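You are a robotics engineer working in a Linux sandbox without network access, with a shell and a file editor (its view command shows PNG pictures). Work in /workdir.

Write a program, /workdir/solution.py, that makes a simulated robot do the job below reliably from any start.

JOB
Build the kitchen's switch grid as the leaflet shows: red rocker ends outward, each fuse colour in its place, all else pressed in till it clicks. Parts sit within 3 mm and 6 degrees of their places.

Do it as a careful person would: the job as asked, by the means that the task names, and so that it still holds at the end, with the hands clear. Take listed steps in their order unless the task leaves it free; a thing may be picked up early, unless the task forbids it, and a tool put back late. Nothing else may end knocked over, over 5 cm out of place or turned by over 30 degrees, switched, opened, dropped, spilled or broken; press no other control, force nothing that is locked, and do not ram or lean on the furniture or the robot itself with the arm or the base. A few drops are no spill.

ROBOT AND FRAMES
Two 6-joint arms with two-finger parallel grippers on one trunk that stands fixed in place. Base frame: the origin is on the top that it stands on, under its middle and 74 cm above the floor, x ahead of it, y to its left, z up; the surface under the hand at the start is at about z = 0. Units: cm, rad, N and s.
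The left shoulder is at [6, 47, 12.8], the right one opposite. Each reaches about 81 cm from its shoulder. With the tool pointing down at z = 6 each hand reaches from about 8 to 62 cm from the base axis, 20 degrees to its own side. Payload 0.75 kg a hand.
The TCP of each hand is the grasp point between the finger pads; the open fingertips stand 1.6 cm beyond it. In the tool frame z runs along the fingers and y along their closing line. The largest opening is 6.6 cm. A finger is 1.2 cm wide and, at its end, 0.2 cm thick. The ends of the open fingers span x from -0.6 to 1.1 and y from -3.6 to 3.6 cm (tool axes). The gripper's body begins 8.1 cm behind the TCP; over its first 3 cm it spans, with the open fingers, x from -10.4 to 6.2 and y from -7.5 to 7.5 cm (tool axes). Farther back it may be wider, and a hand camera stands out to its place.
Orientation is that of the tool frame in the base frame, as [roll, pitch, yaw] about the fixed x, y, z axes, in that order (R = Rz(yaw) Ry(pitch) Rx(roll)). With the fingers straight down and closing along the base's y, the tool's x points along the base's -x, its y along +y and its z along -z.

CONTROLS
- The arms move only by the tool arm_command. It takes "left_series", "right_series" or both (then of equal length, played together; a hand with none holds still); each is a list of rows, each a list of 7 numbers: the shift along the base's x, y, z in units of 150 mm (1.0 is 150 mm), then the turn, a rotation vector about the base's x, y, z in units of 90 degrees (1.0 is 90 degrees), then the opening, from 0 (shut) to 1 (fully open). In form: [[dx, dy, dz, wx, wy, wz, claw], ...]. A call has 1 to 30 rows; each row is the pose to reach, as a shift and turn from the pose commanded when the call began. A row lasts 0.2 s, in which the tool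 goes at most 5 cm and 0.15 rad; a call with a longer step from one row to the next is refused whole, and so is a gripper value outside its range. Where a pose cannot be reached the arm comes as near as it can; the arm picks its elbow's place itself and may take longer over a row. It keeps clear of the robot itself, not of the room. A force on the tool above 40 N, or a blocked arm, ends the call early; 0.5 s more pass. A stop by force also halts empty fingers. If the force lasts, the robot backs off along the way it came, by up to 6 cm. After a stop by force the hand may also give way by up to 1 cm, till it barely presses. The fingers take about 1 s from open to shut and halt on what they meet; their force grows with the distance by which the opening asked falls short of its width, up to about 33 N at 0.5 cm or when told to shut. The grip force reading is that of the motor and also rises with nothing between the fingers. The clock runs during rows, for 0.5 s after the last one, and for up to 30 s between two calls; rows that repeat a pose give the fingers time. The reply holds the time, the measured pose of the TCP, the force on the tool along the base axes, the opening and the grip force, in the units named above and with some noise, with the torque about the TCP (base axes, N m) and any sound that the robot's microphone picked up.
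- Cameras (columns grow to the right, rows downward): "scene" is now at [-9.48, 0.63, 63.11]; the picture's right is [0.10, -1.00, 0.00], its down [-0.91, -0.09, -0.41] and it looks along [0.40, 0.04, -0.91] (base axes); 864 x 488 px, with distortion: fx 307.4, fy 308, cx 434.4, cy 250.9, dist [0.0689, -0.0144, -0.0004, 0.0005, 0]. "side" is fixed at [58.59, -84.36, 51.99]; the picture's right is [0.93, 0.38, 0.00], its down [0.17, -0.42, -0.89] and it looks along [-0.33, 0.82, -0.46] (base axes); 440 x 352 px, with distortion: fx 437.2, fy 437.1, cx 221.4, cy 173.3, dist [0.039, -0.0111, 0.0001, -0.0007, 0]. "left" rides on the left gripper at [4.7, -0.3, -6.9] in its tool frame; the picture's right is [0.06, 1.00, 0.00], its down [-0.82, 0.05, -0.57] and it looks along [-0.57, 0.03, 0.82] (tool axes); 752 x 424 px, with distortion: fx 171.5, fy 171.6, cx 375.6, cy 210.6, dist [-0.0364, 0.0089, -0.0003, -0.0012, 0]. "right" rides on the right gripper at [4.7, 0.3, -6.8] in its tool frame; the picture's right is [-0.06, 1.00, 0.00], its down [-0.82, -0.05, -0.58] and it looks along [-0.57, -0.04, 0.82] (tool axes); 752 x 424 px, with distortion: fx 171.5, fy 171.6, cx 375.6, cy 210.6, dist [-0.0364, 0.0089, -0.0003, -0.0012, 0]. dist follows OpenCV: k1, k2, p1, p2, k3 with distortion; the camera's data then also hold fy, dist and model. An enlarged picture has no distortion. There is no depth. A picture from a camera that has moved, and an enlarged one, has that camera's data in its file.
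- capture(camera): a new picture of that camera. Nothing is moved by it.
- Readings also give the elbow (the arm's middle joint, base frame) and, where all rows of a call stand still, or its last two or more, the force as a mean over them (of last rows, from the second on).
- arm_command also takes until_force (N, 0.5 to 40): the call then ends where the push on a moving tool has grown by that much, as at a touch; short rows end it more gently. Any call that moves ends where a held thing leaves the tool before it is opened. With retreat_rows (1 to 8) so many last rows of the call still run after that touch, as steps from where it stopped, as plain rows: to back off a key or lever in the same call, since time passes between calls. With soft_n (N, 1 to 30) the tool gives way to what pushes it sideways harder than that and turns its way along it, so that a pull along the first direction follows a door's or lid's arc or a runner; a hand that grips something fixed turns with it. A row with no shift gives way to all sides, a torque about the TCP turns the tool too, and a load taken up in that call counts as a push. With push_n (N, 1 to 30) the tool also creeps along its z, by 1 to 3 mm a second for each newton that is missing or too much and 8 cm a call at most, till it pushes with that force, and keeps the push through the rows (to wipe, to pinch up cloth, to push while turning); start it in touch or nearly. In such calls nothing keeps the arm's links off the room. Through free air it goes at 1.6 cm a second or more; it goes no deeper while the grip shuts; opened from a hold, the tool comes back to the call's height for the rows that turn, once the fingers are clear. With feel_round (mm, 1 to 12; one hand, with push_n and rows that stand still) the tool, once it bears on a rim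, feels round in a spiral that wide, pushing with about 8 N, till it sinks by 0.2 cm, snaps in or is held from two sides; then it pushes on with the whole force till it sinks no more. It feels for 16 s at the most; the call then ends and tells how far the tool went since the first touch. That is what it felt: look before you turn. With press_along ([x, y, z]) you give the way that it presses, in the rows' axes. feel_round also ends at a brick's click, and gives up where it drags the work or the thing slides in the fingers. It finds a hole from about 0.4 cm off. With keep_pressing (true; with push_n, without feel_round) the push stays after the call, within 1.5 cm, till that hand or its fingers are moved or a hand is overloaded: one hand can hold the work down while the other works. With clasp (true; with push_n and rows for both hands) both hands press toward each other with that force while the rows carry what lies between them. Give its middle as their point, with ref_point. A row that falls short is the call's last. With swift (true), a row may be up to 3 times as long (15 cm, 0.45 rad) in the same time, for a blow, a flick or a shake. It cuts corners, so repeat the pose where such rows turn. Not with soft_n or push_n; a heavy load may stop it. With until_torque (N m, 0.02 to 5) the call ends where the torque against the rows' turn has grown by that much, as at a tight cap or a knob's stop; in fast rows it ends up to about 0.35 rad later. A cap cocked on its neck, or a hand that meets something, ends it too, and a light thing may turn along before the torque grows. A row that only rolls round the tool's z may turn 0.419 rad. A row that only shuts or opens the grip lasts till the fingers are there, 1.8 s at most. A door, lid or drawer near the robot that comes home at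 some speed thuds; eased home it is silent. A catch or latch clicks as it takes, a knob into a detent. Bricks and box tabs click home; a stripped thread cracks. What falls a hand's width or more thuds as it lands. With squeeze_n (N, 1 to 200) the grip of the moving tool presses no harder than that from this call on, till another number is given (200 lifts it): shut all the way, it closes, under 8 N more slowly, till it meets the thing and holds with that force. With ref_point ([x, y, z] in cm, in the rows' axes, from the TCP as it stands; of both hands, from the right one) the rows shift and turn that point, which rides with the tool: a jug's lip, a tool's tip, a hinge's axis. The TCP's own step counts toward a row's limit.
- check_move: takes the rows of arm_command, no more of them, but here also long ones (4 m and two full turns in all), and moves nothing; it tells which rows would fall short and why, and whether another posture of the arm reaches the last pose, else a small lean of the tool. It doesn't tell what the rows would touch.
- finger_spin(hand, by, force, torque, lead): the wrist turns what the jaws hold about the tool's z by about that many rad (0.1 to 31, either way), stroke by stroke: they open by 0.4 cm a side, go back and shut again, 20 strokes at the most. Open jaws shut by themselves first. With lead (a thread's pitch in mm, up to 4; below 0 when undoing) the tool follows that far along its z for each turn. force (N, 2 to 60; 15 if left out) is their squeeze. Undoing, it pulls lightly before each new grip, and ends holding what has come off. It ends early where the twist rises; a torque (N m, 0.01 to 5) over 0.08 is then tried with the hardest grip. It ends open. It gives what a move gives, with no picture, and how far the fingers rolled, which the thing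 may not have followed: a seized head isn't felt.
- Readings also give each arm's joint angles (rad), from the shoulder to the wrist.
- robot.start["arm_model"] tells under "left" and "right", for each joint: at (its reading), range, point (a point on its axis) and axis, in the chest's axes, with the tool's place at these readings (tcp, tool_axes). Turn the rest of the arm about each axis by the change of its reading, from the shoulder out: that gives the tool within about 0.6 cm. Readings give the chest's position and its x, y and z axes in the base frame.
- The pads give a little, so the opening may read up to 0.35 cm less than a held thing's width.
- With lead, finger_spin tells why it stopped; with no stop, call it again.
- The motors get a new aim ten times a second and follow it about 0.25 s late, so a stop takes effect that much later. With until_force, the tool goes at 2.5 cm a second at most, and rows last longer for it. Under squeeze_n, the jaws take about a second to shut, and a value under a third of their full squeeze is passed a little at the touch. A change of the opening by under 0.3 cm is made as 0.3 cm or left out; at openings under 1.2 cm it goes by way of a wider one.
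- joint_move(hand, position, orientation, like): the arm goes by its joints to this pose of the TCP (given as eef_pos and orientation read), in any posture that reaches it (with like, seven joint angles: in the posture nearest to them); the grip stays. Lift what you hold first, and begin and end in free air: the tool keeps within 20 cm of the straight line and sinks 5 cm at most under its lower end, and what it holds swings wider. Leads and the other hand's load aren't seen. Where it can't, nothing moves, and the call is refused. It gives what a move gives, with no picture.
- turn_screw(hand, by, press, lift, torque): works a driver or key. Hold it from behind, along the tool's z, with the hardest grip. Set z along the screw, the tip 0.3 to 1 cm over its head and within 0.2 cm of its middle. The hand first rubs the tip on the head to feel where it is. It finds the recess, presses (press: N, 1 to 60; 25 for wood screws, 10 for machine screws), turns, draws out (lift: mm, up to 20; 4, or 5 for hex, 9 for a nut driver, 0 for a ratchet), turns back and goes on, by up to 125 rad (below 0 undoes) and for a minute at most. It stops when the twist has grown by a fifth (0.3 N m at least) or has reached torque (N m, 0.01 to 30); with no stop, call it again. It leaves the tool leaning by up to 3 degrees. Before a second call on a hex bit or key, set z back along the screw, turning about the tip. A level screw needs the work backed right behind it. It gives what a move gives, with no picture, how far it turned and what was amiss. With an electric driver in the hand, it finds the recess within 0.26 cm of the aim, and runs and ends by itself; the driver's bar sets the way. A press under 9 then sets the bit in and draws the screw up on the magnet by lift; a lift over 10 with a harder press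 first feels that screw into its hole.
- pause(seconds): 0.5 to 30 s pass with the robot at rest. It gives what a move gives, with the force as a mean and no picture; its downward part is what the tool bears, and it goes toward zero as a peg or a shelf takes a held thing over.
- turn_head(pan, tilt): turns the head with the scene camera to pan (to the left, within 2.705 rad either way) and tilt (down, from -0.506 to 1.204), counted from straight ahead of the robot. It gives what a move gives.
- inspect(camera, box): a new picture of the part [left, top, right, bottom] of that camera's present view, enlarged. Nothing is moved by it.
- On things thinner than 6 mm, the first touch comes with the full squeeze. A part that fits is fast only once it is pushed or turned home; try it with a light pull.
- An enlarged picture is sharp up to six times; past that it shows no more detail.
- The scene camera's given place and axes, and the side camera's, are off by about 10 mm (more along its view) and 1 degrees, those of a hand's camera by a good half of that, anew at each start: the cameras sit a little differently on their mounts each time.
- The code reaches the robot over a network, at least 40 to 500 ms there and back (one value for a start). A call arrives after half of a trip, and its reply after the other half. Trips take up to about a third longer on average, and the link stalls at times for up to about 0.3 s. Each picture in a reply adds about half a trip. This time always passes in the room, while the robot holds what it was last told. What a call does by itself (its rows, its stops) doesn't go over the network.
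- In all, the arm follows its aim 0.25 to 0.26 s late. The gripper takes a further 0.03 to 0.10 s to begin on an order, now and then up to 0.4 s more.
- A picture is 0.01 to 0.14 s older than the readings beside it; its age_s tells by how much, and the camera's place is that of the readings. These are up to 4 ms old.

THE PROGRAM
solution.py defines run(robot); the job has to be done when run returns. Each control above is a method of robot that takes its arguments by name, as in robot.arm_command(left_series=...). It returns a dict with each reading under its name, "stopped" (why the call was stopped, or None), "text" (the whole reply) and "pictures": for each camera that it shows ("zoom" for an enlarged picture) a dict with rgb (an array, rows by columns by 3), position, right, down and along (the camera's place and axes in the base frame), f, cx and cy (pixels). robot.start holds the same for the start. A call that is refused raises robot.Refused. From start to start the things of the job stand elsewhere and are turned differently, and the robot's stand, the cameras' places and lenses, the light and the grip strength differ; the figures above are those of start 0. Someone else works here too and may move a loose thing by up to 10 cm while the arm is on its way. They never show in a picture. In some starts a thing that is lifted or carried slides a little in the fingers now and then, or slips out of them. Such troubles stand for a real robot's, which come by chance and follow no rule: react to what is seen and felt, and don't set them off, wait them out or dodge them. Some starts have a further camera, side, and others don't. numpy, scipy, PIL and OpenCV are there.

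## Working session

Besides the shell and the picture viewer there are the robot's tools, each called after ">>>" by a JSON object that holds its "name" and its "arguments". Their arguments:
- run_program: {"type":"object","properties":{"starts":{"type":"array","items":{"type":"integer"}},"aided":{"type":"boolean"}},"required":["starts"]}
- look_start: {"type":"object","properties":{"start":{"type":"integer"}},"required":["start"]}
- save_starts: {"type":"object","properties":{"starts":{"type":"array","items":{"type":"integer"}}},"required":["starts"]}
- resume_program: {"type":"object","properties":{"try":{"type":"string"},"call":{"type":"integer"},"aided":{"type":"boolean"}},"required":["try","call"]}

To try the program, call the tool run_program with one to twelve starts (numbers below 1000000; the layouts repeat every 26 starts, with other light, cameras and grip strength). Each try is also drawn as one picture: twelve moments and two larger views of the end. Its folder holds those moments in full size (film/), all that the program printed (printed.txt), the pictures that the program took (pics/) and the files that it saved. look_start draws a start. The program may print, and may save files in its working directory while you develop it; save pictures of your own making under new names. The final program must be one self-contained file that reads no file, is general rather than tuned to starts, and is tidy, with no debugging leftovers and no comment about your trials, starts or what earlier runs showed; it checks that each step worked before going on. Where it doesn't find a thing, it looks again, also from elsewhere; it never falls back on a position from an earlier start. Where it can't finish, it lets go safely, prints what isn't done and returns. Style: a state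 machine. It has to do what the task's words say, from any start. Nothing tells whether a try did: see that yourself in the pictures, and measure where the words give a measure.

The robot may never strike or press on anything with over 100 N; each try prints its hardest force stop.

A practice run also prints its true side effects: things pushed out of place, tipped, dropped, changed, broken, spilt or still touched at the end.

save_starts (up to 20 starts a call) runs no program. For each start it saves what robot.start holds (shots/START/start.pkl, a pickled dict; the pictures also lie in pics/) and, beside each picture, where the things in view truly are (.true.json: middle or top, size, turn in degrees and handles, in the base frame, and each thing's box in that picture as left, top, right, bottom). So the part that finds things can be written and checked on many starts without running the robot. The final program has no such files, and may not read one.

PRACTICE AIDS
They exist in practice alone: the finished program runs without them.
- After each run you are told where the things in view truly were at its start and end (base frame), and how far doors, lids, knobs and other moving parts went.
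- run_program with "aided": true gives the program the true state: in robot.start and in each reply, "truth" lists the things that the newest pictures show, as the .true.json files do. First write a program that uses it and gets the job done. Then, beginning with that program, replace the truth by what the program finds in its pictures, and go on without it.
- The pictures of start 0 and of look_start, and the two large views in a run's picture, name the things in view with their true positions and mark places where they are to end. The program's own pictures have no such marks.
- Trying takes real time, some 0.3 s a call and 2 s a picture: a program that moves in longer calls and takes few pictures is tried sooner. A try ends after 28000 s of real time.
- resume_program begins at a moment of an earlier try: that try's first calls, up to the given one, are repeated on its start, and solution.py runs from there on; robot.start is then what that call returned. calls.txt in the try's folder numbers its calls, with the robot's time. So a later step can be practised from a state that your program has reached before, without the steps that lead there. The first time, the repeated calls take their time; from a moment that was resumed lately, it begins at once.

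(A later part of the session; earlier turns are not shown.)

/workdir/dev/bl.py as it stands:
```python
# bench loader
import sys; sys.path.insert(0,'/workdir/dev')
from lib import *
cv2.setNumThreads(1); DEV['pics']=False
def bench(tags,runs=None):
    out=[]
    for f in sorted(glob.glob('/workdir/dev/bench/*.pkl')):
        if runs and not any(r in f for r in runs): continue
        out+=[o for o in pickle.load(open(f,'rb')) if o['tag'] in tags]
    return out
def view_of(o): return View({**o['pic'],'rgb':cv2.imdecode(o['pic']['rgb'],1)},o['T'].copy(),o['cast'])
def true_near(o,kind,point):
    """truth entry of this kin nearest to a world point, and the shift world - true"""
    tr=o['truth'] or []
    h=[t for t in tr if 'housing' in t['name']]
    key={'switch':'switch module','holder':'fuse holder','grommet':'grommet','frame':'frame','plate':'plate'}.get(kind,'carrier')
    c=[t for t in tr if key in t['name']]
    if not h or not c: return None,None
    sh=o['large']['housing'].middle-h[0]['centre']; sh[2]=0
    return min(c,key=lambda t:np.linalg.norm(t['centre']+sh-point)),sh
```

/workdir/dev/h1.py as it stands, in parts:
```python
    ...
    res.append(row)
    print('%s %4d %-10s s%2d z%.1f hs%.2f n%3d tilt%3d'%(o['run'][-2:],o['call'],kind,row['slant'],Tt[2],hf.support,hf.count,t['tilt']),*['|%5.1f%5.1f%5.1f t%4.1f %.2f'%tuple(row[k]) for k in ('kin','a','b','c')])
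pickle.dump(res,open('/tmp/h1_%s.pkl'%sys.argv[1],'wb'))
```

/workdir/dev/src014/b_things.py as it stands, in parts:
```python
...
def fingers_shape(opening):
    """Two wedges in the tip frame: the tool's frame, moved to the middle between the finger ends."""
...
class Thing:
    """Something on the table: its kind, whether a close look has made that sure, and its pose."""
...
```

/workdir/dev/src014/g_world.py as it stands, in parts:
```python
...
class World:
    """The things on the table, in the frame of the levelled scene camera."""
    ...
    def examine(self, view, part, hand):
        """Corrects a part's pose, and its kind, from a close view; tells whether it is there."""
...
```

View /workdir/v/a.png

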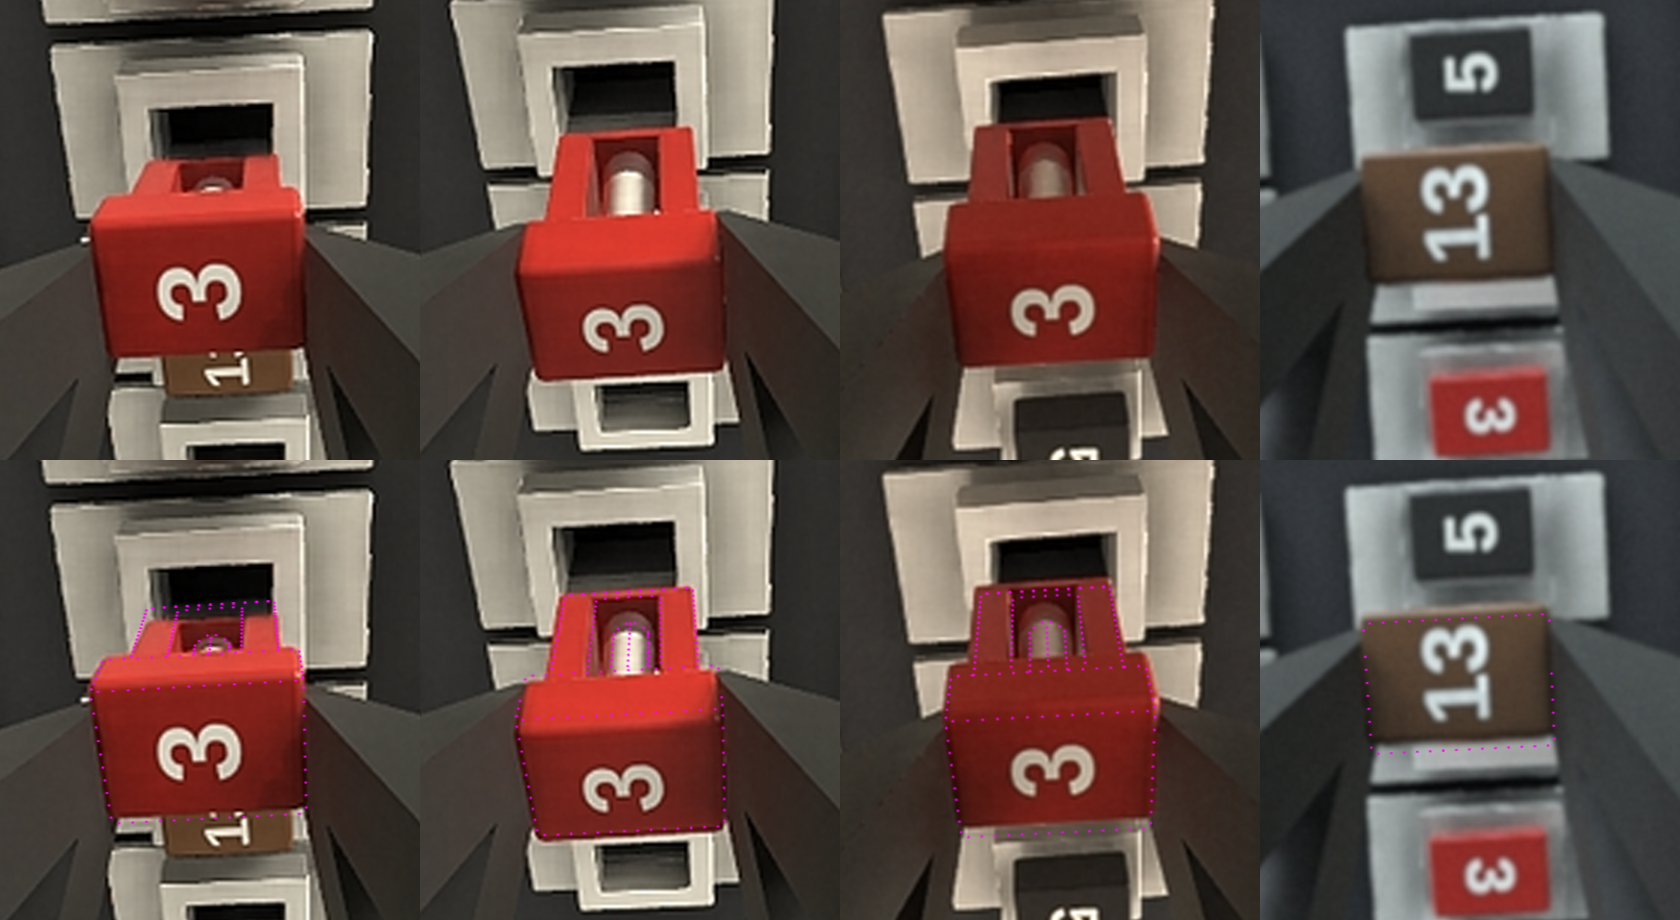

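```bash
cd /workdir; awk '/^\[1112 /,0' runs/014_start54/printed.txt | grep -v '^ *$' | cut -c1-330 | head -50; echo ======; awk '/^\[641 /,/^\[690 /' runs/014_start58/printed.txt | grep -v '^ *$' | cut -c1-330 | head -60; python dev/tr.py 014_start54 1118 1140 | cut -c1-180;  python dev/tr.py 014_start58 648 668 | cut -c1-180
```

```text
[1112 1426s cpu243] choose
[1112 1426s cpu244] approach
  PLAN right plate [ 39.6 -27.    2.1] tilt 0 w3.4 slant -6 -> -7 seat [23.9  0.2  7.2] cost 1.7
    orient right blur 6 tries 2 sup 0.43 n 375 [ 1.8 -2.  -1.9 -7.2 -3.5  3.9]
    examine plate sup0.51 [-0.1  0.2  0.6 -0.5  0.2 -0. ]
[1114 1428s cpu244] grasp
    landed [-0.1  1.  -1.7 -0.1 -0.3  0.1] [1.3 1.  1.6]
    again  [ 0.9  0.3 -0.5 -0.   0.   0.1] [-3.  -1.5  0.7]
    width 3.29 of 3.36 [ 0.8  0.5 -0.5 -0.   0.   0.1]
[1118 1433s cpu244] line_up
    orient right blur 3 tries 0 sup 0.43 n 56 [ 0.2  0.7 -0.2  1.2 -0.7  1.9]
    housing sup 0.46 n 80 [-0.3 -0.9  0.  -0.   0.  -0.3]
    orient right blur 4 tries 2 sup 0.20 n 59 [ 1.6 -0.4  1.6  2.5 -0.4 -3.3]
    hold sup 0.54 n 300 q1.18 [ 0.4 -0.1 -0.8 -0.1  0.   0.1]
    housing sup 0.14 n 81 [ 0.2 -0.3  0.1 -0.   0.   0.3]
    over [-1.6 -1.3 -5.7 -0.7  0.6 -0.1]
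    orient right blur 4 tries 2 sup 0.18 n 55 [-0.2  0.7 -0.4  4.3 -1.4  0.7]
    hold sup 0.48 n 298 q1.11 [-0.   0.1  0.   0.   0.  -0. ]
    housing sup 0.13 n 95 [ 0.2 -0.8  0.   0.   0.  -0.1]
    over [ 0.3  1.  -0.3 -0.1  0.   0.1]
[1124 1440s cpu245] lay_plate
    peck [ 0.8  0.1 -0.6] [1.1 3.3 7.5]
    orient right blur 4 tries 2 sup 0.23 n 54 [-0.1  0.1  0.1  2.9 -2.  -0.1]
    hold sup 0.43 n 255 q1.06 [-0.3  0.   0.1  0.1 -0.  -0.2]
    housing sup 0.18 n 90 [-0.1 -0.4 -0.  -0.  -0.   0.2]
    plate [-0.4  0.3 -1.1  0.  -0.1 -0. ] [1.1 3.3 7.5]
   TEXT the right tool went since the first touch: [-0.55, 0.08, -0.11] | stops so far: 7, the hardest at 43 N
    orient right blur 4 tries 2 sup 0.16 n 58 [ 2.9 -0.2  1.1  1.9 -2.3 -5.1]
    hold sup 0.56 n 230 q1.17 [ 0.2  0.2  0.6 -0.2 -0.9  0.5]
    housing sup 0.04 n 91 [-1.1 -0.8 -0.   0.  -0.  -0. ]
    plate [-5.7  0.4 -1.7  0.4 -0.9 -1.3] [ 5.6 -7.4  9.4]
[1129 1461s cpu247] check_seat
    seat sup 0.55 q1.19 [-3.3 -0.2  1.8 -1.3  1.2 -0.3]
[1130 1461s cpu247] press
    push 7 [-0.  -2.   1.  -0.3  0.1 -0. ] [ 0.3 -0.2 16.4] 0.0
    push 14 [-0.1 -1.9  0.9 -0.4 -0.1 -0.1] [-4.  -9.5 20.8] 0.0
   TEXT heard: snap | stops so far: 7, the hardest at 43 N
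    push 21 [-0.4 -1.7 -0.3 -0.6  0.  -0.1] [-2.2 -5.8 30.6] 0.0
[1136 1472s cpu247] choose
the switch grid is built
======
[641 757s cpu102] choose
[641 757s cpu102] approach
  PLAN right plate [ 41.3 -25.8   2.4] tilt 0 w3.4 slant 0 -> 0 seat [35.5 -1.4  7.2] cost 0.6
    orient right blur 6 tries 0 sup 0.57 n 385 [-2.6 -1.4  0.5  0.8  2.3  1.1]
    examine plate sup0.54 [ 0.1  0.  -0.  -0.1  0.2 -0. ]
[643 760s cpu102] grasp
    landed [-0.9  2.  -1.5 -0.1 -0.3  0.2] [0.1 0.5 2.4]
    again  [ 0.2  0.9  0.9  0.  -0.   0.1] [2.2 0.8 1.1]
    width 3.28 of 3.36 [-0.3  0.   1.1 -0.1  0.  -0.3]
[647 764s cpu103] line_up
    orient right blur 3 tries 1 sup 0.41 n 102 [ 1.9  0.6 -1.4  3.  -1.2 -6.9]
    housing sup 0.46 n 162 [-0.3  0.   0.1 -0.  -0.  -0.1]
    orient right blur 4 tries 2 sup 0.08 n 77 [ 0.6 -0.2 -0.8 -2.7 -1.5  0.5]
    hold sup 0.48 n 292 q1.11 [-1.3  0.6 -1.4  1.8  3.9  1. ]
    housing sup 0.01 n 116 [-0.4  0.3  0.  -0.  -0.   0. ]
    over [  5.5 -15.1  -8.5   1.   -3.   -2.8]
    orient right blur 4 tries 2 sup 0.07 n 71 [-0.5 -0.2 -0.2 -5.8  0.5  1.7]
    hold sup 0.46 n 292 q1.09 [-0.   0.  -0.   0.   0.1  0. ]
    housing sup 0.03 n 105 [-0.8 -1.2  0.   0.  -0.   0. ]
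    over [ 3.9 -7.7 -5.2 -1.4  0.1 -1.2]
    orient right blur 4 tries 2 sup 0.08 n 71 [-0.1 -0.4  0.1 -5.4 -0.5  1.1]
    hold sup 0.45 n 291 q1.10 [ 0.1 -0.   0.1 -0.1 -0.3  0.1]
    housing sup 0.03 n 109 [-0.4 -0.  -0.   0.  -0.  -0.1]
    over [ 3.1 -5.6 -4.4 -1.2  0.7 -0.6]
    orient right blur 4 tries 2 sup 0.08 n 61 [-2.1  2.1 -0.5  7.3  6.8  1. ]
    hold sup 0.45 n 291 q1.10 [-0.  0.  0.  0. -0.  0.]
    housing sup 0.03 n 108 [-0.7  0.1  0.  -0.  -0.  -0. ]
    over [ 2.9 -5.4 -5.  -0.9  0.5 -0.7]
    orient right blur 4 tries 2 sup 0.08 n 79 [ 0.7 -0.5 -0.2 -6.2 -2.1  0.7]
    hold sup 0.55 n 291 q1.23 [ 0.1 -0.   0.3 -0.3 -0.7  0.1]
    housing sup 0.03 n 119 [ 0.2  1.  -0.  -0.   0.   0. ]
    over [-13.9   9.1  -0.3  -0.4   1.2   1.6]
[661 777s cpu106] lay_plate
    peck [-6.3  3.5  4.2] [-0.3  2.  12.2]
    orient right blur 4 tries 2 sup 0.07 n 70 [-1.8  2.3 -0.1  9.3  4.9 -0.5]
    hold sup 0.47 n 275 q1.13 [-0.6 -0.2 -2.3  0.3  5.6 -0.6]
    housing sup 0.02 n 83 [-0.3  0.7  0.  -0.  -0.   0. ]
    plate [-8.1  3.4  6.6  2.4 -5.1  1.5] [-0.3  2.  12.2]
   TEXT the right tool went since the first touch: [-0.11, -0.06, -0.11] | stops so far: 3, the hardest at 42 N
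    orient right blur 4 tries 2 sup 0.08 n 64 [-0.  -0.5 -0.5 -3.2 -0.1  1.8]
    hold sup 0.47 n 272 q1.12 [-0.3 -0.2 -2.   0.6  0.6 -0.4]
    housing sup 0.04 n 99 [-0.2  1.3  0.  -0.  -0.   0.1]
    plate [-9.7  2.6  7.8  3.6 -6.5  0.8] [8.2 8.6 7.9]
[666 799s cpu107] check_seat
    seat sup 0.14 q0.64 [-0.7  0.2 -0.1  0.5 -2.2 -2.2]
[667 799s cpu107] choose
[667 799s cpu108] look_closer
    orient right blur 5 tries 2 sup 0.10 n 123 [ 4.  -1.9  0.7  1.  -5.3 -4.5]
    examine plate sup0.06 [-2.2  4.1 -0.9  0.2  0.1  1.4]
look_closer: the plate is not where it was
TROUBLE Trouble
[669 802s cpu108] recover
  follow housing [-0.3   2.71  0.   -0.    0.    0.13] 0.24
the housing is not to be seen
  follow plate [-0.77  0.69  1.56  0.03 -0.05  0.04] 0.38
[678 805s cpu110] choose
[678 805s cpu110] approach
  PLAN right plate [34.7 -0.7  8.5] tilt 5 w3.4 slant 5 -> 0 seat [35.5 -1.4  7.2] cost 0.4
    orient right blur 5 tries 2 sup 0.23 n 101 [-2.1 -1.4  1.  -1.   3.3  2.6]
    examine plate sup0.45 [ 2.6  1.4 -0.7  0.2 -0.2  0.1]
1118 line_up r n13 [22.88, -11.65, 11.72] slant 5 F[0, 1, 1] w3.29 g33  
1119  inspect
1120  r n3 [22.38, -0.96, 10.8] slant 5 F[-1, -7, -2] w3.29 g33  
1121  inspect
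1122  r n1 [22.62, -0.6, 10.06] slant 5 F[0, 2, 2] w3.29 g33  
1123  inspect
1124 lay_plate r n1 [22.54, -0.71, 9.52] slant 5 F[1, 3, 8] w3.29 g33  
1125  inspect
1126  r n2 [21.99, -0.65, 9.4] slant 7 F[6, -7, 9] w3.29 g33    | housing [25.2, -0.7, 3.4] y58 t0  | carrier [25.6, -5.9, 6.8] y58 t0  | carrier [27.1, -3.6, 6.8] y-121 t0  | carr
1127  inspect
1128  r n4 [22.11, -1.08, 12.4] slant 8 F[0, 0, -3] w3.67 g0    | housing [25.2, -0.8, 3.4] y59 t0  | carrier [25.7, -6.0, 6.8] y60 t0  | carrier [27.1, -3.7, 6.8] y-120 t0  | carr
1129 check_seat inspect
1130 press r n14 [26.34, -1.06, 12.1] slant 2 F[-4, -7, 0] w0.00 g26  
1131  r n1 [25.81, -0.69, 10.43] slant 1 F[0, 1, 1] w0.00 g26  
1132  r n3 [25.77, -0.79, 9.35] slant 1 F[0, 0, 16] w0.00 g26  
1133  r n1 [25.76, -0.78, 9.34] slant 1 F[-4, -10, 21] w0.00 g25  
1134  r n2 [25.73, -0.76, 9.22] slant 1 F[-2, -6, 31] w0.00 g26 snap   | carrier [27.1, -3.6, 6.8] y-120 t0  | module [20.3, -2.9, 6.0] y59 t1  | module [24.7, 4.3, 6.0] y59 t0
1135  r n3 [25.84, -0.7, 11.76] slant 1 F[-1, -1, -2] w3.99 g0    | module [20.3, -2.9, 6.0] y59 t0
1136 choose r n9 [25.79, -45.66, 25.6] slant 0 F[4, 0, 2] w3.99 g0  
648  r n5 [35.54, -13.18, 11.33] slant 1 F[1, 0, 0] w3.28 g33  
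649  inspect
650  r n3 [33.11, -4.12, 9.84] slant 2 F[-3, -13, -1] w3.30 g33    | housing [35.5, -1.4, 3.4] y109 t0  | carrier [37.9, 0.9, 6.8] y109 t1  | carrier [38.8, -1.7, 6.8] y-70 t0  | c
651  inspect  | carrier [39.7, -4.3, 6.8] y-70 t0  | holder [37.9, 1.0, 5.8] y-71 t0  | module [33.0, -3.7, 6.0] y110 t0
652  r n1 [32.98, -3.35, 10.32] slant 5 F[-2, -11, -1] w3.28 g33    | housing [35.3, -0.6, 3.4] y112 t0  | carrier [37.7, 1.8, 6.8] y112 t0  | carrier [38.7, -0.8, 6.8] y-68 t0  | 
653  inspect
654  r n1 [32.88, -3.22, 10.43] slant 5 F[-1, -9, -3] w3.30 g34    | housing [35.3, -0.4, 3.4] y112 t0  | carrier [37.6, 2.0, 6.8] y113 t0  | carrier [38.7, -0.6, 6.8] y-67 t0  | c
655  inspect
656  r n1 [32.89, -3.2, 10.4] slant 5 F[8, 4, 1] w3.28 g33    | carrier [36.5, 4.7, 6.9] y111 t6  | grommet [36.6, -3.6, 2.2] y143 t0  | holder [38.7, -0.5, 5.8] y113 t0
657  inspect  | carrier [36.5, 4.7, 6.9] y111 t5
658  r n1 [31.18, -1.91, 10.88] slant 4 F[-1, 0, -3] w3.30 g33    | housing [35.3, -0.4, 3.4] y113 t0  | carrier [38.7, -0.5, 6.8] y-67 t0  | carrier [39.8, -3.1, 6.8] y-67 t0  | c
659  inspect
660  r n1 [31.7, -2.36, 10.27] slant 4 F[5, 9, -1] w3.30 g33    | carrier [36.6, 4.7, 6.8] y113 t1  | holder [36.5, 4.7, 5.8] y-67 t1
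661 lay_plate r n3 [31.81, -2.43, 9.57] slant 3 F[0, 2, 12] w3.28 g33  
662  inspect
663  r n2 [31.71, -2.49, 9.46] slant 2 F[8, 9, 8] w3.28 g33  
664  inspect
665  r n4 [32.25, -1.51, 13.01] slant 0 F[1, 0, -2] w3.70 g0  
666 check_seat inspect
667 choose/look_closer r n11 [36.44, -1.88, 15.88] slant 5 F[3, 4, 0] w6.50 g0  
668  inspect
```

```bash
cd /workdir; cat > dev/e1.py <<'E'
# examine results against truth
from bl import *
import io,contextlib
B=[o for o in bench(['examine'],sys.argv[1:])]
class W(World):
    def __init__(s,o): s.large=o['large']; s._s=o['seated']; s.loose=[t for t in o['loose'] if np.linalg.norm(t.middle-o['part'].middle)>0.01]
    def seated(s): return s._s
for o in B:
    if o['part'].kind in World.LARGE: continue
    v=view_of(o); w=W(o); part=Thing(o['part'].kind,o['part'].T.copy(),o['part'].sure); tip=o['tip']
    t,sh=true_near(o,part.kind,part.middle)
    with contextlib.redirect_stdout(io.StringIO()) as f: ok=w.examine(v,part,[(fingers_shape(round(o['width'],2)),tip)])
    line=[l for l in f.getvalue().split('\n') if 'examine' in l][0]
    e=lambda p:'%5.1f%5.1f%5.1f'%tuple(10*(p.middle-t['centre']-sh)) if t else 'none'
    cam=v.T[:3,3]-part.middle
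    print(o['run'][-2:],'%4d'%o['call'],'OK ' if ok else 'BAD','slant %3d'%(np.degrees(np.arccos(-tip[2,2]))*np.sign(-tip[2,0])),'cam el %2d'%np.degrees(np.arcsin(cam[2]/np.linalg.norm(cam))),'tilt',t and t['tilt'],'was',e(o['part']),'now',e(part),line[11:line.index('[')])
E
export OMP_NUM_THREADS=1; (cd dev; python e1.py 54 58 > /tmp/a.txt & python e1.py 60 64 > /tmp/b.txt; wait); cat /tmp/a.txt /tmp/b.txt | grep -v "slant  *-\?[0-9] " | cut -c1-170
```

```text
54  119 OK  slant -37 cam el 69 tilt 95 was   2.4  0.0 -0.4 now   2.9  0.2 -0.2  switch q1.58 sup0.85 spill0.03 tilt 95 False rest 0.02 
54  167 OK  slant -14 cam el 79 tilt 119 was   0.4 -0.9  1.2 now   1.1 -0.4  1.3  switch q1.40 sup0.61 spill0.03 tilt 120 False rest 0.25 
54  177 OK  slant -27 cam el 86 tilt 86 was   3.3  0.4  0.5 now   3.0  0.0  0.2  switch q1.69 sup0.85 spill0.03 tilt 86 True rest 0.00 
54  213 OK  slant  19 cam el 52 tilt 108 was   3.0 -0.1  0.2 now   3.5 -0.8  0.0  switch q1.39 sup0.64 spill0.03 tilt 109 False rest 0.10 
54  223 OK  slant  54 cam el  8 tilt 86 was   2.0 -1.5  0.5 now   4.3  0.6  0.2  switch q1.43 sup0.54 spill0.31 tilt 86 True rest 0.10 
54  268 OK  slant  51 cam el 12 tilt 86 was   1.1 -0.2  0.2 now   0.4 -1.1  0.3  switch q0.79 sup0.41 spill0.08 tilt 85 True rest 0.10 
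54  604 OK  slant  45 cam el 25 tilt 0 was 132.1-142.4-35.4 now 129.6-142.0-37.4  holder q1.00 sup0.53 spill0.14 tilt 79 False rest 0.42 
54  606 OK  slant -41 cam el 60 tilt 0 was 140.3-377.9-39.8 now 143.7-378.2-39.9  holder q1.38 sup0.74 spill0.03 tilt 85 False rest 0.10 
54  613 BAD slant -39 cam el 68 tilt 2 was -29.7  6.5 26.0 now -29.7  6.5 26.0  switch q-0.27 sup0.19 spill0.02 tilt 86 False rest 0.02 
54  628 OK  slant -25 cam el 86 tilt 86 was   6.6  0.8  2.1 now   4.7 -2.6  7.8  switch q0.78 sup0.34 spill0.03 tilt 87 True rest 0.00 
54  633 OK  slant -32 cam el 77 tilt 96 was  -0.3-10.6  6.8 now   0.2 -0.5 -0.4  switch q1.33 sup0.72 spill0.02 tilt 97 False rest 0.03 
54  700 OK  slant  37 cam el 31 tilt 80 was  -3.6 -1.9 -1.4 now  -0.6 -0.8  0.4  holder q1.08 sup0.61 spill0.13 tilt 80 False rest 0.10 
54  727 OK  slant -36 cam el 65 tilt 84 was   1.5 -0.8  0.1 now  -1.3 -0.9  0.2  holder q1.38 sup0.68 spill0.03 tilt 84 False rest 0.05 
54  846 OK  slant  43 cam el 27 tilt 86 was  -1.6  1.4  0.5 now   0.2  2.1  0.4  red fuse q1.45 sup0.61 spill0.04 tilt 85 True rest 0.00 
54  852 OK  slant -37 cam el 61 tilt 86 was   0.2  2.1  0.4 now  -1.2  1.1  0.5  red fuse q1.51 sup0.57 spill0.06 tilt 85 True rest 0.00 
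54  857 OK  slant -22 cam el 72 tilt 86 was  -1.2  1.1  0.5 now  -1.3  1.4  0.4  red fuse q1.44 sup0.47 spill0.06 tilt 86 True rest 0.00 
54  863 OK  slant -29 cam el 52 tilt 86 was  -1.3  1.4  0.4 now  -0.9  1.5  0.5  red fuse q1.34 sup0.54 spill0.04 tilt 85 True rest 0.00 
54  868 OK  slant -47 cam el 45 tilt 86 was  -0.9  1.5  0.5 now  -1.3  1.3  0.4  red fuse q1.40 sup0.56 spill0.04 tilt 85 True rest 0.00 
54  874 OK  slant -29 cam el 60 tilt 86 was  -1.3  1.3  0.4 now  -0.7  0.4  0.4  red fuse q1.35 sup0.50 spill0.04 tilt 85 True rest 0.00 
54  880 OK  slant  43 cam el 33 tilt 86 was  -0.7  0.4  0.4 now   0.4  1.7  0.4  red fuse q1.39 sup0.56 spill0.04 tilt 85 True rest 0.00 
54  885 OK  slant -37 cam el 69 tilt 86 was   0.4  1.7  0.4 now  -1.1  1.1  0.4  red fuse q1.53 sup0.60 spill0.06 tilt 85 True rest 0.00 
54  890 OK  slant -21 cam el 76 tilt 86 was  -1.1  1.1  0.4 now  -1.1  1.1  0.5  red fuse q1.49 sup0.54 spill0.06 tilt 86 True rest 0.00 
54  896 OK  slant  44 cam el 28 tilt 86 was  -1.1  1.1  0.5 now   0.3  2.6  0.5  red fuse q1.42 sup0.61 spill0.04 tilt 85 True rest 0.02 
54  902 OK  slant -37 cam el 61 tilt 86 was   0.3  2.6  0.5 now  -1.1  1.3  0.6  red fuse q1.52 sup0.58 spill0.06 tilt 85 True rest 0.02 
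54  907 OK  slant -22 cam el 74 tilt 86 was  -1.1  1.3  0.6 now  -1.1  1.3  0.4  red fuse q1.46 sup0.50 spill0.06 tilt 86 True rest 0.00 
54  913 OK  slant -28 cam el 52 tilt 86 was  -1.1  1.3  0.4 now  -0.9  1.7  0.6  red fuse q1.33 sup0.53 spill0.04 tilt 85 True rest 0.02 
54  918 OK  slant -47 cam el 42 tilt 86 was  -0.9  1.7  0.6 now  -0.7  1.4  0.5  red fuse q1.35 sup0.51 spill0.04 tilt 85 True rest 0.00 
54  924 OK  slant -29 cam el 60 tilt 86 was  -0.7  1.4  0.5 now  -0.6  0.6  0.4  red fuse q1.34 sup0.49 spill0.04 tilt 85 True rest 0.00 
54  929 OK  slant -37 cam el 64 tilt 86 was  -0.6  0.6  0.4 now  -0.8  1.1  0.4  red fuse q1.51 sup0.61 spill0.05 tilt 85 True rest 0.00 
54  935 OK  slant  44 cam el 32 tilt 86 was  -0.8  1.1  0.4 now   0.2  2.3  0.5  red fuse q1.43 sup0.61 spill0.04 tilt 85 True rest 0.02 
54  940 OK  slant -23 cam el 73 tilt 86 was   0.2  2.3  0.5 now  -1.1  1.3  0.4  red fuse q1.46 sup0.50 spill0.06 tilt 86 True rest 0.00 
54 1073 OK  slant -40 cam el 61 tilt 0 was   0.2 -2.8  0.1 now -11.7 -0.4 -1.8  black fuse q0.93 sup0.37 spill0.09 tilt 31 False rest 1.22 
54 1075 OK  slant -25 cam el 80 tilt 0 was -11.7 -0.4 -1.8 now  -3.3  3.8 -3.3  black fuse q1.36 sup0.81 spill0.06 tilt 13 False rest 0.45 
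54 1077 OK  slant  15 cam el 65 tilt 0 was  -3.3  3.8 -3.3 now  -2.9 -0.8  0.1  black fuse q1.12 sup0.44 spill0.04 tilt 0 True rest 0.00 
58   55 OK  slant  18 cam el 62 tilt 0 was   0.3 -9.0 -0.3 now   0.3 -8.7 -0.3  grommet q1.37 sup0.66 spill0.10 tilt 0 False rest 0.03 
58  133 OK  slant -39 cam el 68 tilt 53 was  -5.7 -0.2  0.5 now  -6.0 -1.3  0.4  switch q1.39 sup0.67 spill0.03 tilt 54 False rest 0.10 
58  149 OK  slant -23 cam el 81 tilt 86 was  -2.4 -0.9  0.2 now  -1.9 -1.6  0.8  switch q1.41 sup0.63 spill0.03 tilt 87 False rest 0.15 
58  155 OK  slant -10 cam el 69 tilt 113 was  -2.6  1.0  0.3 now  -2.4  0.4  0.3  switch q1.46 sup0.68 spill0.03 tilt 112 False rest 0.00 
58  165 OK  slant  54 cam el 10 tilt 86 was  -5.0 -0.4  0.5 now   1.1 -3.6  0.2  switch q1.14 sup0.41 spill0.16 tilt 86 True rest 0.05 
58  172 OK  slant -36 cam el 71 tilt 86 was   0.1  0.4  0.2 now  -4.0  0.8  0.3  switch q1.36 sup0.52 spill0.04 tilt 86 True rest 0.03 
58  205 OK  slant  37 cam el 30 tilt 86 was  -2.8 -3.7  0.8 now  -1.7  0.1  0.2  switch q0.70 sup0.40 spill0.02 tilt 86 True rest 0.00 
58  246 OK  slant  50 cam el 17 tilt 86 was  -2.9 -0.6  0.2 now  -1.3 -7.6  0.2  switch q1.05 sup0.44 spill0.04 tilt 85 True rest 0.03 
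58  253 OK  slant -36 cam el 70 tilt 86 was   1.7 -2.6  0.2 now  -3.0  0.4  0.3  switch q1.22 sup0.42 spill0.02 tilt 86 True rest 0.00 
58  332 OK  slant  14 cam el 60 tilt 0 was   1.2 -2.2  0.3 now   1.0 -2.0  0.0  holder q1.42 sup0.59 spill0.02 tilt 0 True rest 0.00 
58  347 OK  slant -26 cam el 76 tilt 53 was   1.2 -3.3  0.7 now   1.3 -3.1  0.6  holder q1.39 sup0.76 spill0.03 tilt 53 False rest 0.07 
58  364 OK  slant  14 cam el 58 tilt 0 was  -1.4 -0.3  0.2 now  -0.9 -1.0  0.1  black fuse q1.13 sup0.49 spill0.02 tilt 0 True rest 0.00 
58  469 OK  slant  14 cam el 60 tilt 0 was   1.4 -2.1  0.1 now   1.8 -2.2  0.1  brown fuse q0.94 sup0.42 spill0.06 tilt 0 True rest 0.00 
60  282 OK  slant  40 cam el 26 tilt 67 was   3.2  0.1 -0.4 now   2.4  2.2 -0.2  switch q1.24 sup0.65 spill0.04 tilt 69 False rest 0.10 
60  342 OK  slant  50 cam el 16 tilt 86 was  -3.0  1.2  0.2 now  -1.2 -1.2  0.2  switch q0.93 sup0.42 spill0.03 tilt 85 True rest 0.03 
60  347 OK  slant -38 cam el 68 tilt 86 was  -4.1  2.9  0.3 now  -4.2  2.4  0.2  switch q1.36 sup0.47 spill0.03 tilt 86 True rest 0.00 
60  354 OK  slant -39 cam el 61 tilt 89 was  -3.7  3.5 -0.2 now  -4.1  3.8 -0.4  switch q1.37 sup0.60 spill0.03 tilt 90 False rest 0.00 
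60  391 BAD slant -36 cam el 72 tilt 86 was  31.5-61.5  0.2 now  31.5-61.5  0.2  holder q-1.13 sup0.00 spill0.02 tilt 85 False rest 0.02 
60  403 OK  slant  50 cam el 21 tilt 86 was   2.9  1.0  0.3 now   2.7 -0.9  0.3  switch q1.04 sup0.45 spill0.02 tilt 85 True rest 0.00 
60  408 OK  slant -26 cam el 82 tilt 86 was   0.4  0.3  0.3 now  -0.0  0.3  0.4  switch q1.50 sup0.61 spill0.03 tilt 86 True rest 0.00 
60  457 OK  slant  42 cam el 33 tilt 86 was   3.0  1.0  0.3 now   2.5  0.8  0.3  switch q1.00 sup0.48 spill0.02 tilt 86 True rest 0.00 
60  463 OK  slant -25 cam el 77 tilt 86 was   2.5  0.8  0.3 now   2.3  1.5  0.3  switch q1.28 sup0.46 spill0.02 tilt 86 True rest 0.00 
60  468 OK  slant -45 cam el 66 tilt 86 was   2.3  1.5  0.3 now   2.5  1.6  0.3  switch q1.21 sup0.48 spill0.02 tilt 86 True rest 0.00 
60  474 OK  slant  44 cam el 33 tilt 86 was   2.5  1.6  0.3 now   2.5  0.9  0.3  switch q1.07 sup0.49 spill0.02 tilt 86 True rest 0.00 
60  479 OK  slant  57 cam el 24 tilt 86 was   2.5  0.9  0.3 now   2.4 -0.4  0.3  switch q1.06 sup0.44 spill0.02 tilt 85 True rest 0.02 
60  485 OK  slant -38 cam el 64 tilt 86 was   2.4 -0.4  0.3 now   2.1  1.0  0.4  switch q1.27 sup0.53 spill0.02 tilt 86 True rest 0.00 
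60  490 OK  slant -23 cam el 74 tilt 86 was   2.1  1.0  0.4 now   2.1  0.9  0.4  switch q1.27 sup0.47 spill0.02 tilt 86 True rest 0.00 
60  496 OK  slant  59 cam el 21 tilt 86 was   2.1  0.9  0.4 now   2.6 -0.8  0.3  switch q1.08 sup0.45 spill0.02 tilt 85 True rest 0.02 
60  501 OK  slant  43 cam el 30 tilt 86 was   2.6 -0.8  0.3 now   2.3  0.5  0.3  switch q1.04 sup0.47 spill0.02 tilt 86 True rest 0.00 
60  507 OK  slant -24 cam el 70 tilt 86 was   2.3  0.5  0.3 now   2.1  0.8  0.4  switch q1.32 sup0.54 spill0.02 tilt 86 True rest 0.00 
60  512 OK  slant -44 cam el 63 tilt 86 was   2.1  0.8  0.4 now   2.0  1.1  0.2  switch q1.24 sup0.52 spill0.02 tilt 86 True rest 0.00 
60  518 OK  slant  58 cam el 22 tilt 86 was   2.0  1.1  0.2 now   2.4 -0.5  0.3  switch q1.09 sup0.47 spill0.02 tilt 85 True rest 0.02 
60  524 OK  slant -23 cam el 72 tilt 86 was   2.4 -0.5  0.3 now   2.2  1.0  0.2  switch q1.27 sup0.48 spill0.02 tilt 86 True rest 0.00 
60  530 OK  slant  44 cam el 31 tilt 86 was   2.2  1.0  0.2 now   2.3  0.8  0.3  switch q1.06 sup0.49 spill0.02 tilt 86 True rest 0.00 
60  536 OK  slant -45 cam el 61 tilt 86 was   2.3  0.8  0.3 now   2.2  0.8  0.3  switch q1.31 sup0.56 spill0.02 tilt 86 True rest 0.00 
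60  542 OK  slant  58 cam el 22 tilt 86 was   2.2  0.8  0.3 now   2.4 -0.7  0.3  switch q1.10 sup0.46 spill0.02 tilt 85 True rest 0.02 
60  557 OK  slant  41 cam el 32 tilt 86 was   2.9  0.9  0.3 now   2.3  0.4  0.2  switch q0.97 sup0.47 spill0.02 tilt 86 True rest 0.00 
60  563 OK  slant -25 cam el 77 tilt 86 was   2.3  0.4  0.2 now   1.8  1.0  0.3  switch q1.26 sup0.43 spill0.02 tilt 86 True rest 0.00 
60  568 OK  slant -44 cam el 65 tilt 86 was   1.8  1.0  0.3 now   1.8  0.8  0.2  switch q1.20 sup0.48 spill0.02 tilt 86 True rest 0.03 
60  574 OK  slant  58 cam el 23 tilt 86 was   1.8  0.8  0.2 now   2.4 -0.6  0.3  switch q1.06 sup0.45 spill0.02 tilt 85 True rest 0.02 
60  580 OK  slant -23 cam el 73 tilt 86 was   2.4 -0.6  0.3 now   1.8  0.9  0.4  switch q1.25 sup0.45 spill0.02 tilt 86 True rest 0.00 
60  586 OK  slant  44 cam el 33 tilt 86 was   1.8  0.9  0.4 now   2.1  0.6  0.2  switch q1.10 sup0.51 spill0.02 tilt 86 True rest 0.03 
60  592 OK  slant -45 cam el 60 tilt 86 was   2.1  0.6  0.2 now   1.9  0.8  0.3  switch q1.27 sup0.54 spill0.02 tilt 86 True rest 0.00 
60  598 OK  slant  58 cam el 21 tilt 86 was   1.9  0.8  0.3 now   2.4 -0.6  0.3  switch q1.11 sup0.48 spill0.03 tilt 85 True rest 0.02 
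60  613 OK  slant  42 cam el 33 tilt 86 was   3.0  0.9  0.2 now   2.2  0.9  0.3  switch q1.00 sup0.45 spill0.03 tilt 86 True rest 0.00 
60  619 OK  slant -25 cam el 79 tilt 86 was   2.2  0.9  0.3 now   1.8  0.9  0.4  switch q1.31 sup0.46 spill0.02 tilt 86 True rest 0.00 
60  624 OK  slant -44 cam el 66 tilt 86 was   1.8  0.9  0.4 now   2.1  1.0  0.2  switch q1.20 sup0.47 spill0.02 tilt 86 True rest 0.00 
60  630 OK  slant  58 cam el 23 tilt 86 was   2.1  1.0  0.2 now   2.3 -0.3  0.3  switch q1.05 sup0.44 spill0.02 tilt 85 True rest 0.02 
60  636 OK  slant -23 cam el 75 tilt 86 was   2.3 -0.3  0.3 now   1.7  0.7  0.3  switch q1.26 sup0.45 spill0.02 tilt 86 True rest 0.00 
60  642 OK  slant  44 cam el 32 tilt 86 was   1.7  0.7  0.3 now   2.1  0.7  0.2  switch q1.06 sup0.50 spill0.02 tilt 86 True rest 0.03 
60  648 OK  slant -45 cam el 61 tilt 86 was   2.1  0.7  0.2 now   1.9  0.8  0.3  switch q1.27 sup0.54 spill0.02 tilt 86 True rest 0.00 
60  654 OK  slant  58 cam el 22 tilt 86 was   1.9  0.8  0.3 now   2.3 -0.6  0.3  switch q1.10 sup0.46 spill0.02 tilt 85 True rest 0.02 
60  670 OK  slant  41 cam el 34 tilt 86 was   2.9  0.9  0.3 now   2.2  0.5  0.3  switch q1.00 sup0.48 spill0.02 tilt 86 True rest 0.00 
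60  675 OK  slant -26 cam el 76 tilt 86 was   2.2  0.5  0.3 now   1.9  0.8  0.3  switch q1.26 sup0.44 spill0.02 tilt 86 True rest 0.00 
60  680 OK  slant -44 cam el 65 tilt 86 was   1.9  0.8  0.3 now   2.1  0.9  0.2  switch q1.21 sup0.49 spill0.02 tilt 86 True rest 0.00 
60  686 OK  slant  58 cam el 22 tilt 86 was   2.1  0.9  0.2 now   2.4 -0.7  0.3  switch q1.08 sup0.44 spill0.02 tilt 85 True rest 0.02 
64   45 OK  slant  12 cam el 57 tilt 19 was   5.5  1.6 -0.4 now   5.7  1.6 -0.4  grommet q1.35 sup0.62 spill0.08 tilt 19 False rest 0.08 
64   97 BAD slant  50 cam el 15 tilt 86 was   2.6  3.0  0.3 now   2.6  3.0  0.3  switch q0.66 sup0.29 spill0.30 tilt 85 True rest 0.00 
64  109 BAD slant  50 cam el 15 tilt 86 was -74.2-16.6  0.3 now -74.2-16.6  0.3  holder q-0.89 sup0.03 spill0.23 tilt 87 False rest 4.98 
64  115 OK  slant -29 cam el 77 tilt 86 was   1.7 -0.8  0.3 now   2.6 -0.1  0.2  switch q1.44 sup0.55 spill0.02 tilt 86 True rest 0.00 
64  223 BAD slant -30 cam el 75 tilt 86 was -73.9-15.6  0.3 now -73.9-15.6  0.3  holder q-1.14 sup0.00 spill0.02 tilt 86 False rest 0.07 
64  235 BAD slant  50 cam el 15 tilt 86 was   2.5  0.6  0.3 now   2.5  0.6  0.3  switch q0.37 sup0.25 spill0.18 tilt 85 True rest 0.00 
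64  247 BAD slant  50 cam el 15 tilt 86 was   2.5  0.6  0.2 now   2.5  0.6  0.2  switch q0.32 sup0.25 spill0.17 tilt 85 True rest 0.03 
64  277 OK  slant  57 cam el 19 tilt 86 was   5.6 -0.7  0.2 now   7.9 -3.2  0.3  switch q1.20 sup0.48 spill0.03 tilt 86 True rest 0.00 
64  283 OK  slant -45 cam el 61 tilt 86 was   7.9 -3.2  0.3 now   4.2  0.8  0.2  switch q1.33 sup0.53 spill0.02 tilt 86 True rest 0.03 
64  288 OK  slant -30 cam el 72 tilt 86 was   4.2  0.8  0.2 now   4.2  0.6  0.4  switch q1.32 sup0.48 spill0.02 tilt 86 True rest 0.00 
64  294 OK  slant  44 cam el 23 tilt 86 was   5.2  0.6  0.4 now   6.8 -2.2  0.2  switch q1.20 sup0.50 spill0.02 tilt 86 True rest 0.03 
64  301 OK  slant  58 cam el 14 tilt 86 was   2.8 -0.2  0.2 now   7.4 -2.4  0.3  switch q1.04 sup0.37 spill0.05 tilt 86 True rest 0.02 
64  304 OK  slant -44 cam el 65 tilt 86 was   7.4 -2.4  0.3 now   5.3  0.7  0.3  switch q1.28 sup0.49 spill0.02 tilt 86 True rest 0.00 
64  307 OK  slant  57 cam el 14 tilt 86 was   5.3  0.7  0.3 now   5.2 -3.5  0.2  switch q1.06 sup0.40 spill0.05 tilt 86 True rest 0.00 
64  309 OK  slant  57 cam el 12 tilt 86 was   5.2 -3.5  0.2 now   4.9 -5.9  0.3  switch q1.11 sup0.55 spill0.08 tilt 85 True rest 0.02 
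64  315 OK  slant -44 cam el 65 tilt 86 was   4.9 -5.9  0.3 now   5.0  0.7  0.2  switch q1.26 sup0.48 spill0.02 tilt 86 True rest 0.03 
64  318 OK  slant  58 cam el 14 tilt 86 was   5.0  0.7  0.2 now   6.9 -2.7  0.2  switch q1.02 sup0.37 spill0.03 tilt 86 True rest 0.03 
64  321 OK  slant -44 cam el 64 tilt 86 was   6.9 -2.7  0.2 now   4.9  0.7  0.3  switch q1.26 sup0.47 spill0.02 tilt 86 True rest 0.00 
64  324 OK  slant  58 cam el 14 tilt 86 was   4.9  0.7  0.3 now   6.5 -1.4  0.3  switch q1.02 sup0.39 spill0.03 tilt 86 True rest 0.03 
64  330 OK  slant -44 cam el 58 tilt 86 was   6.5 -1.4  0.3 now   4.4  0.6  0.3  switch q1.33 sup0.54 spill0.02 tilt 86 True rest 0.00 
64  335 OK  slant -30 cam el 71 tilt 86 was   4.4  0.6  0.3 now   4.3  0.3  0.3  switch q1.31 sup0.49 spill0.02 tilt 86 True rest 0.03 
64  372 OK  slant -13 cam el 82 tilt 0 was  -9.5  4.4 -0.1 now  -4.6  2.3 -0.2  switch q1.44 sup0.67 spill0.05 tilt 0 True rest 0.03 
64  390 OK  slant -14 cam el 84 tilt 86 was  -4.2  6.3  7.7 now  -3.0  2.4  0.2  switch q1.55 sup0.69 spill0.05 tilt 86 True rest 0.03 
64  402 OK  slant  43 cam el 22 tilt 86 was  -3.7  1.7  0.2 now  -2.3  3.6  0.2  switch q1.33 sup0.45 spill0.06 tilt 86 True rest 0.00 
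64  472 OK  slant  50 cam el 16 tilt 86 was  -5.7 -0.8  0.1 now  -7.2 -0.8  0.1  holder q1.08 sup0.36 spill0.04 tilt 86 True rest 0.02 
64  491 OK  slant  24 cam el 62 tilt 82 was  -2.0 -2.3  0.2 now  -2.0 -2.4  0.4  holder q1.46 sup0.69 spill0.04 tilt 81 False rest 0.05 
64  501 OK  slant -36 cam el 69 tilt 86 was  -4.4  1.3  0.1 now  -3.6  2.6  0.3  holder q1.44 sup0.57 spill0.04 tilt 86 True rest 0.00 
64  690 OK  slant  43 cam el 24 tilt 86 was  -6.8  0.1  3.4 now  -1.0  3.3  0.4  brown fuse q0.66 sup0.30 spill0.00 tilt 86 True rest 0.00 
64  703 BAD slant  50 cam el 16 tilt 86 was  -3.5  2.0  0.4 now  -3.5  2.0  0.4  brown fuse q0.24 sup0.44 spill0.02 tilt 77 False rest 2.05 
64  715 BAD slant  50 cam el 17 tilt 86 was  -6.5  0.0  0.4 now  -6.5  0.0  0.4  brown fuse q0.29 sup0.45 spill0.02 tilt 77 False rest 1.85 
64  778 OK  slant -25 cam el 85 tilt 86 was  -5.9  0.8  0.4 now  -5.4  0.7  0.4  brown fuse q1.04 sup0.39 spill0.02 tilt 86 True rest 0.00 
64  788 OK  slant  50 cam el 18 tilt 86 was  -4.8 -0.8  0.4 now  -3.7 -4.1 -4.7  brown fuse q0.65 sup0.56 spill0.08 tilt 74 False rest 2.55 
64  812 OK  slant  57 cam el 11 tilt 86 was  -4.8 -0.4  0.4 now  -4.4  2.5 -1.3  brown fuse q0.66 sup0.70 spill0.09 tilt 81 False rest 1.47 
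64  839 OK  slant -23 cam el 80 tilt 86 was  -3.9 -0.7  0.5 now  -3.7 -0.6  0.5  brown fuse q1.20 sup0.37 spill0.15 tilt 85 True rest 0.00 
64  939 OK  slant  64 cam el  3 tilt 0 was   1.6  6.0  9.0 now   7.5-20.6  6.9  red fuse q1.11 sup0.66 spill0.04 tilt 78 False rest 1.35 
```

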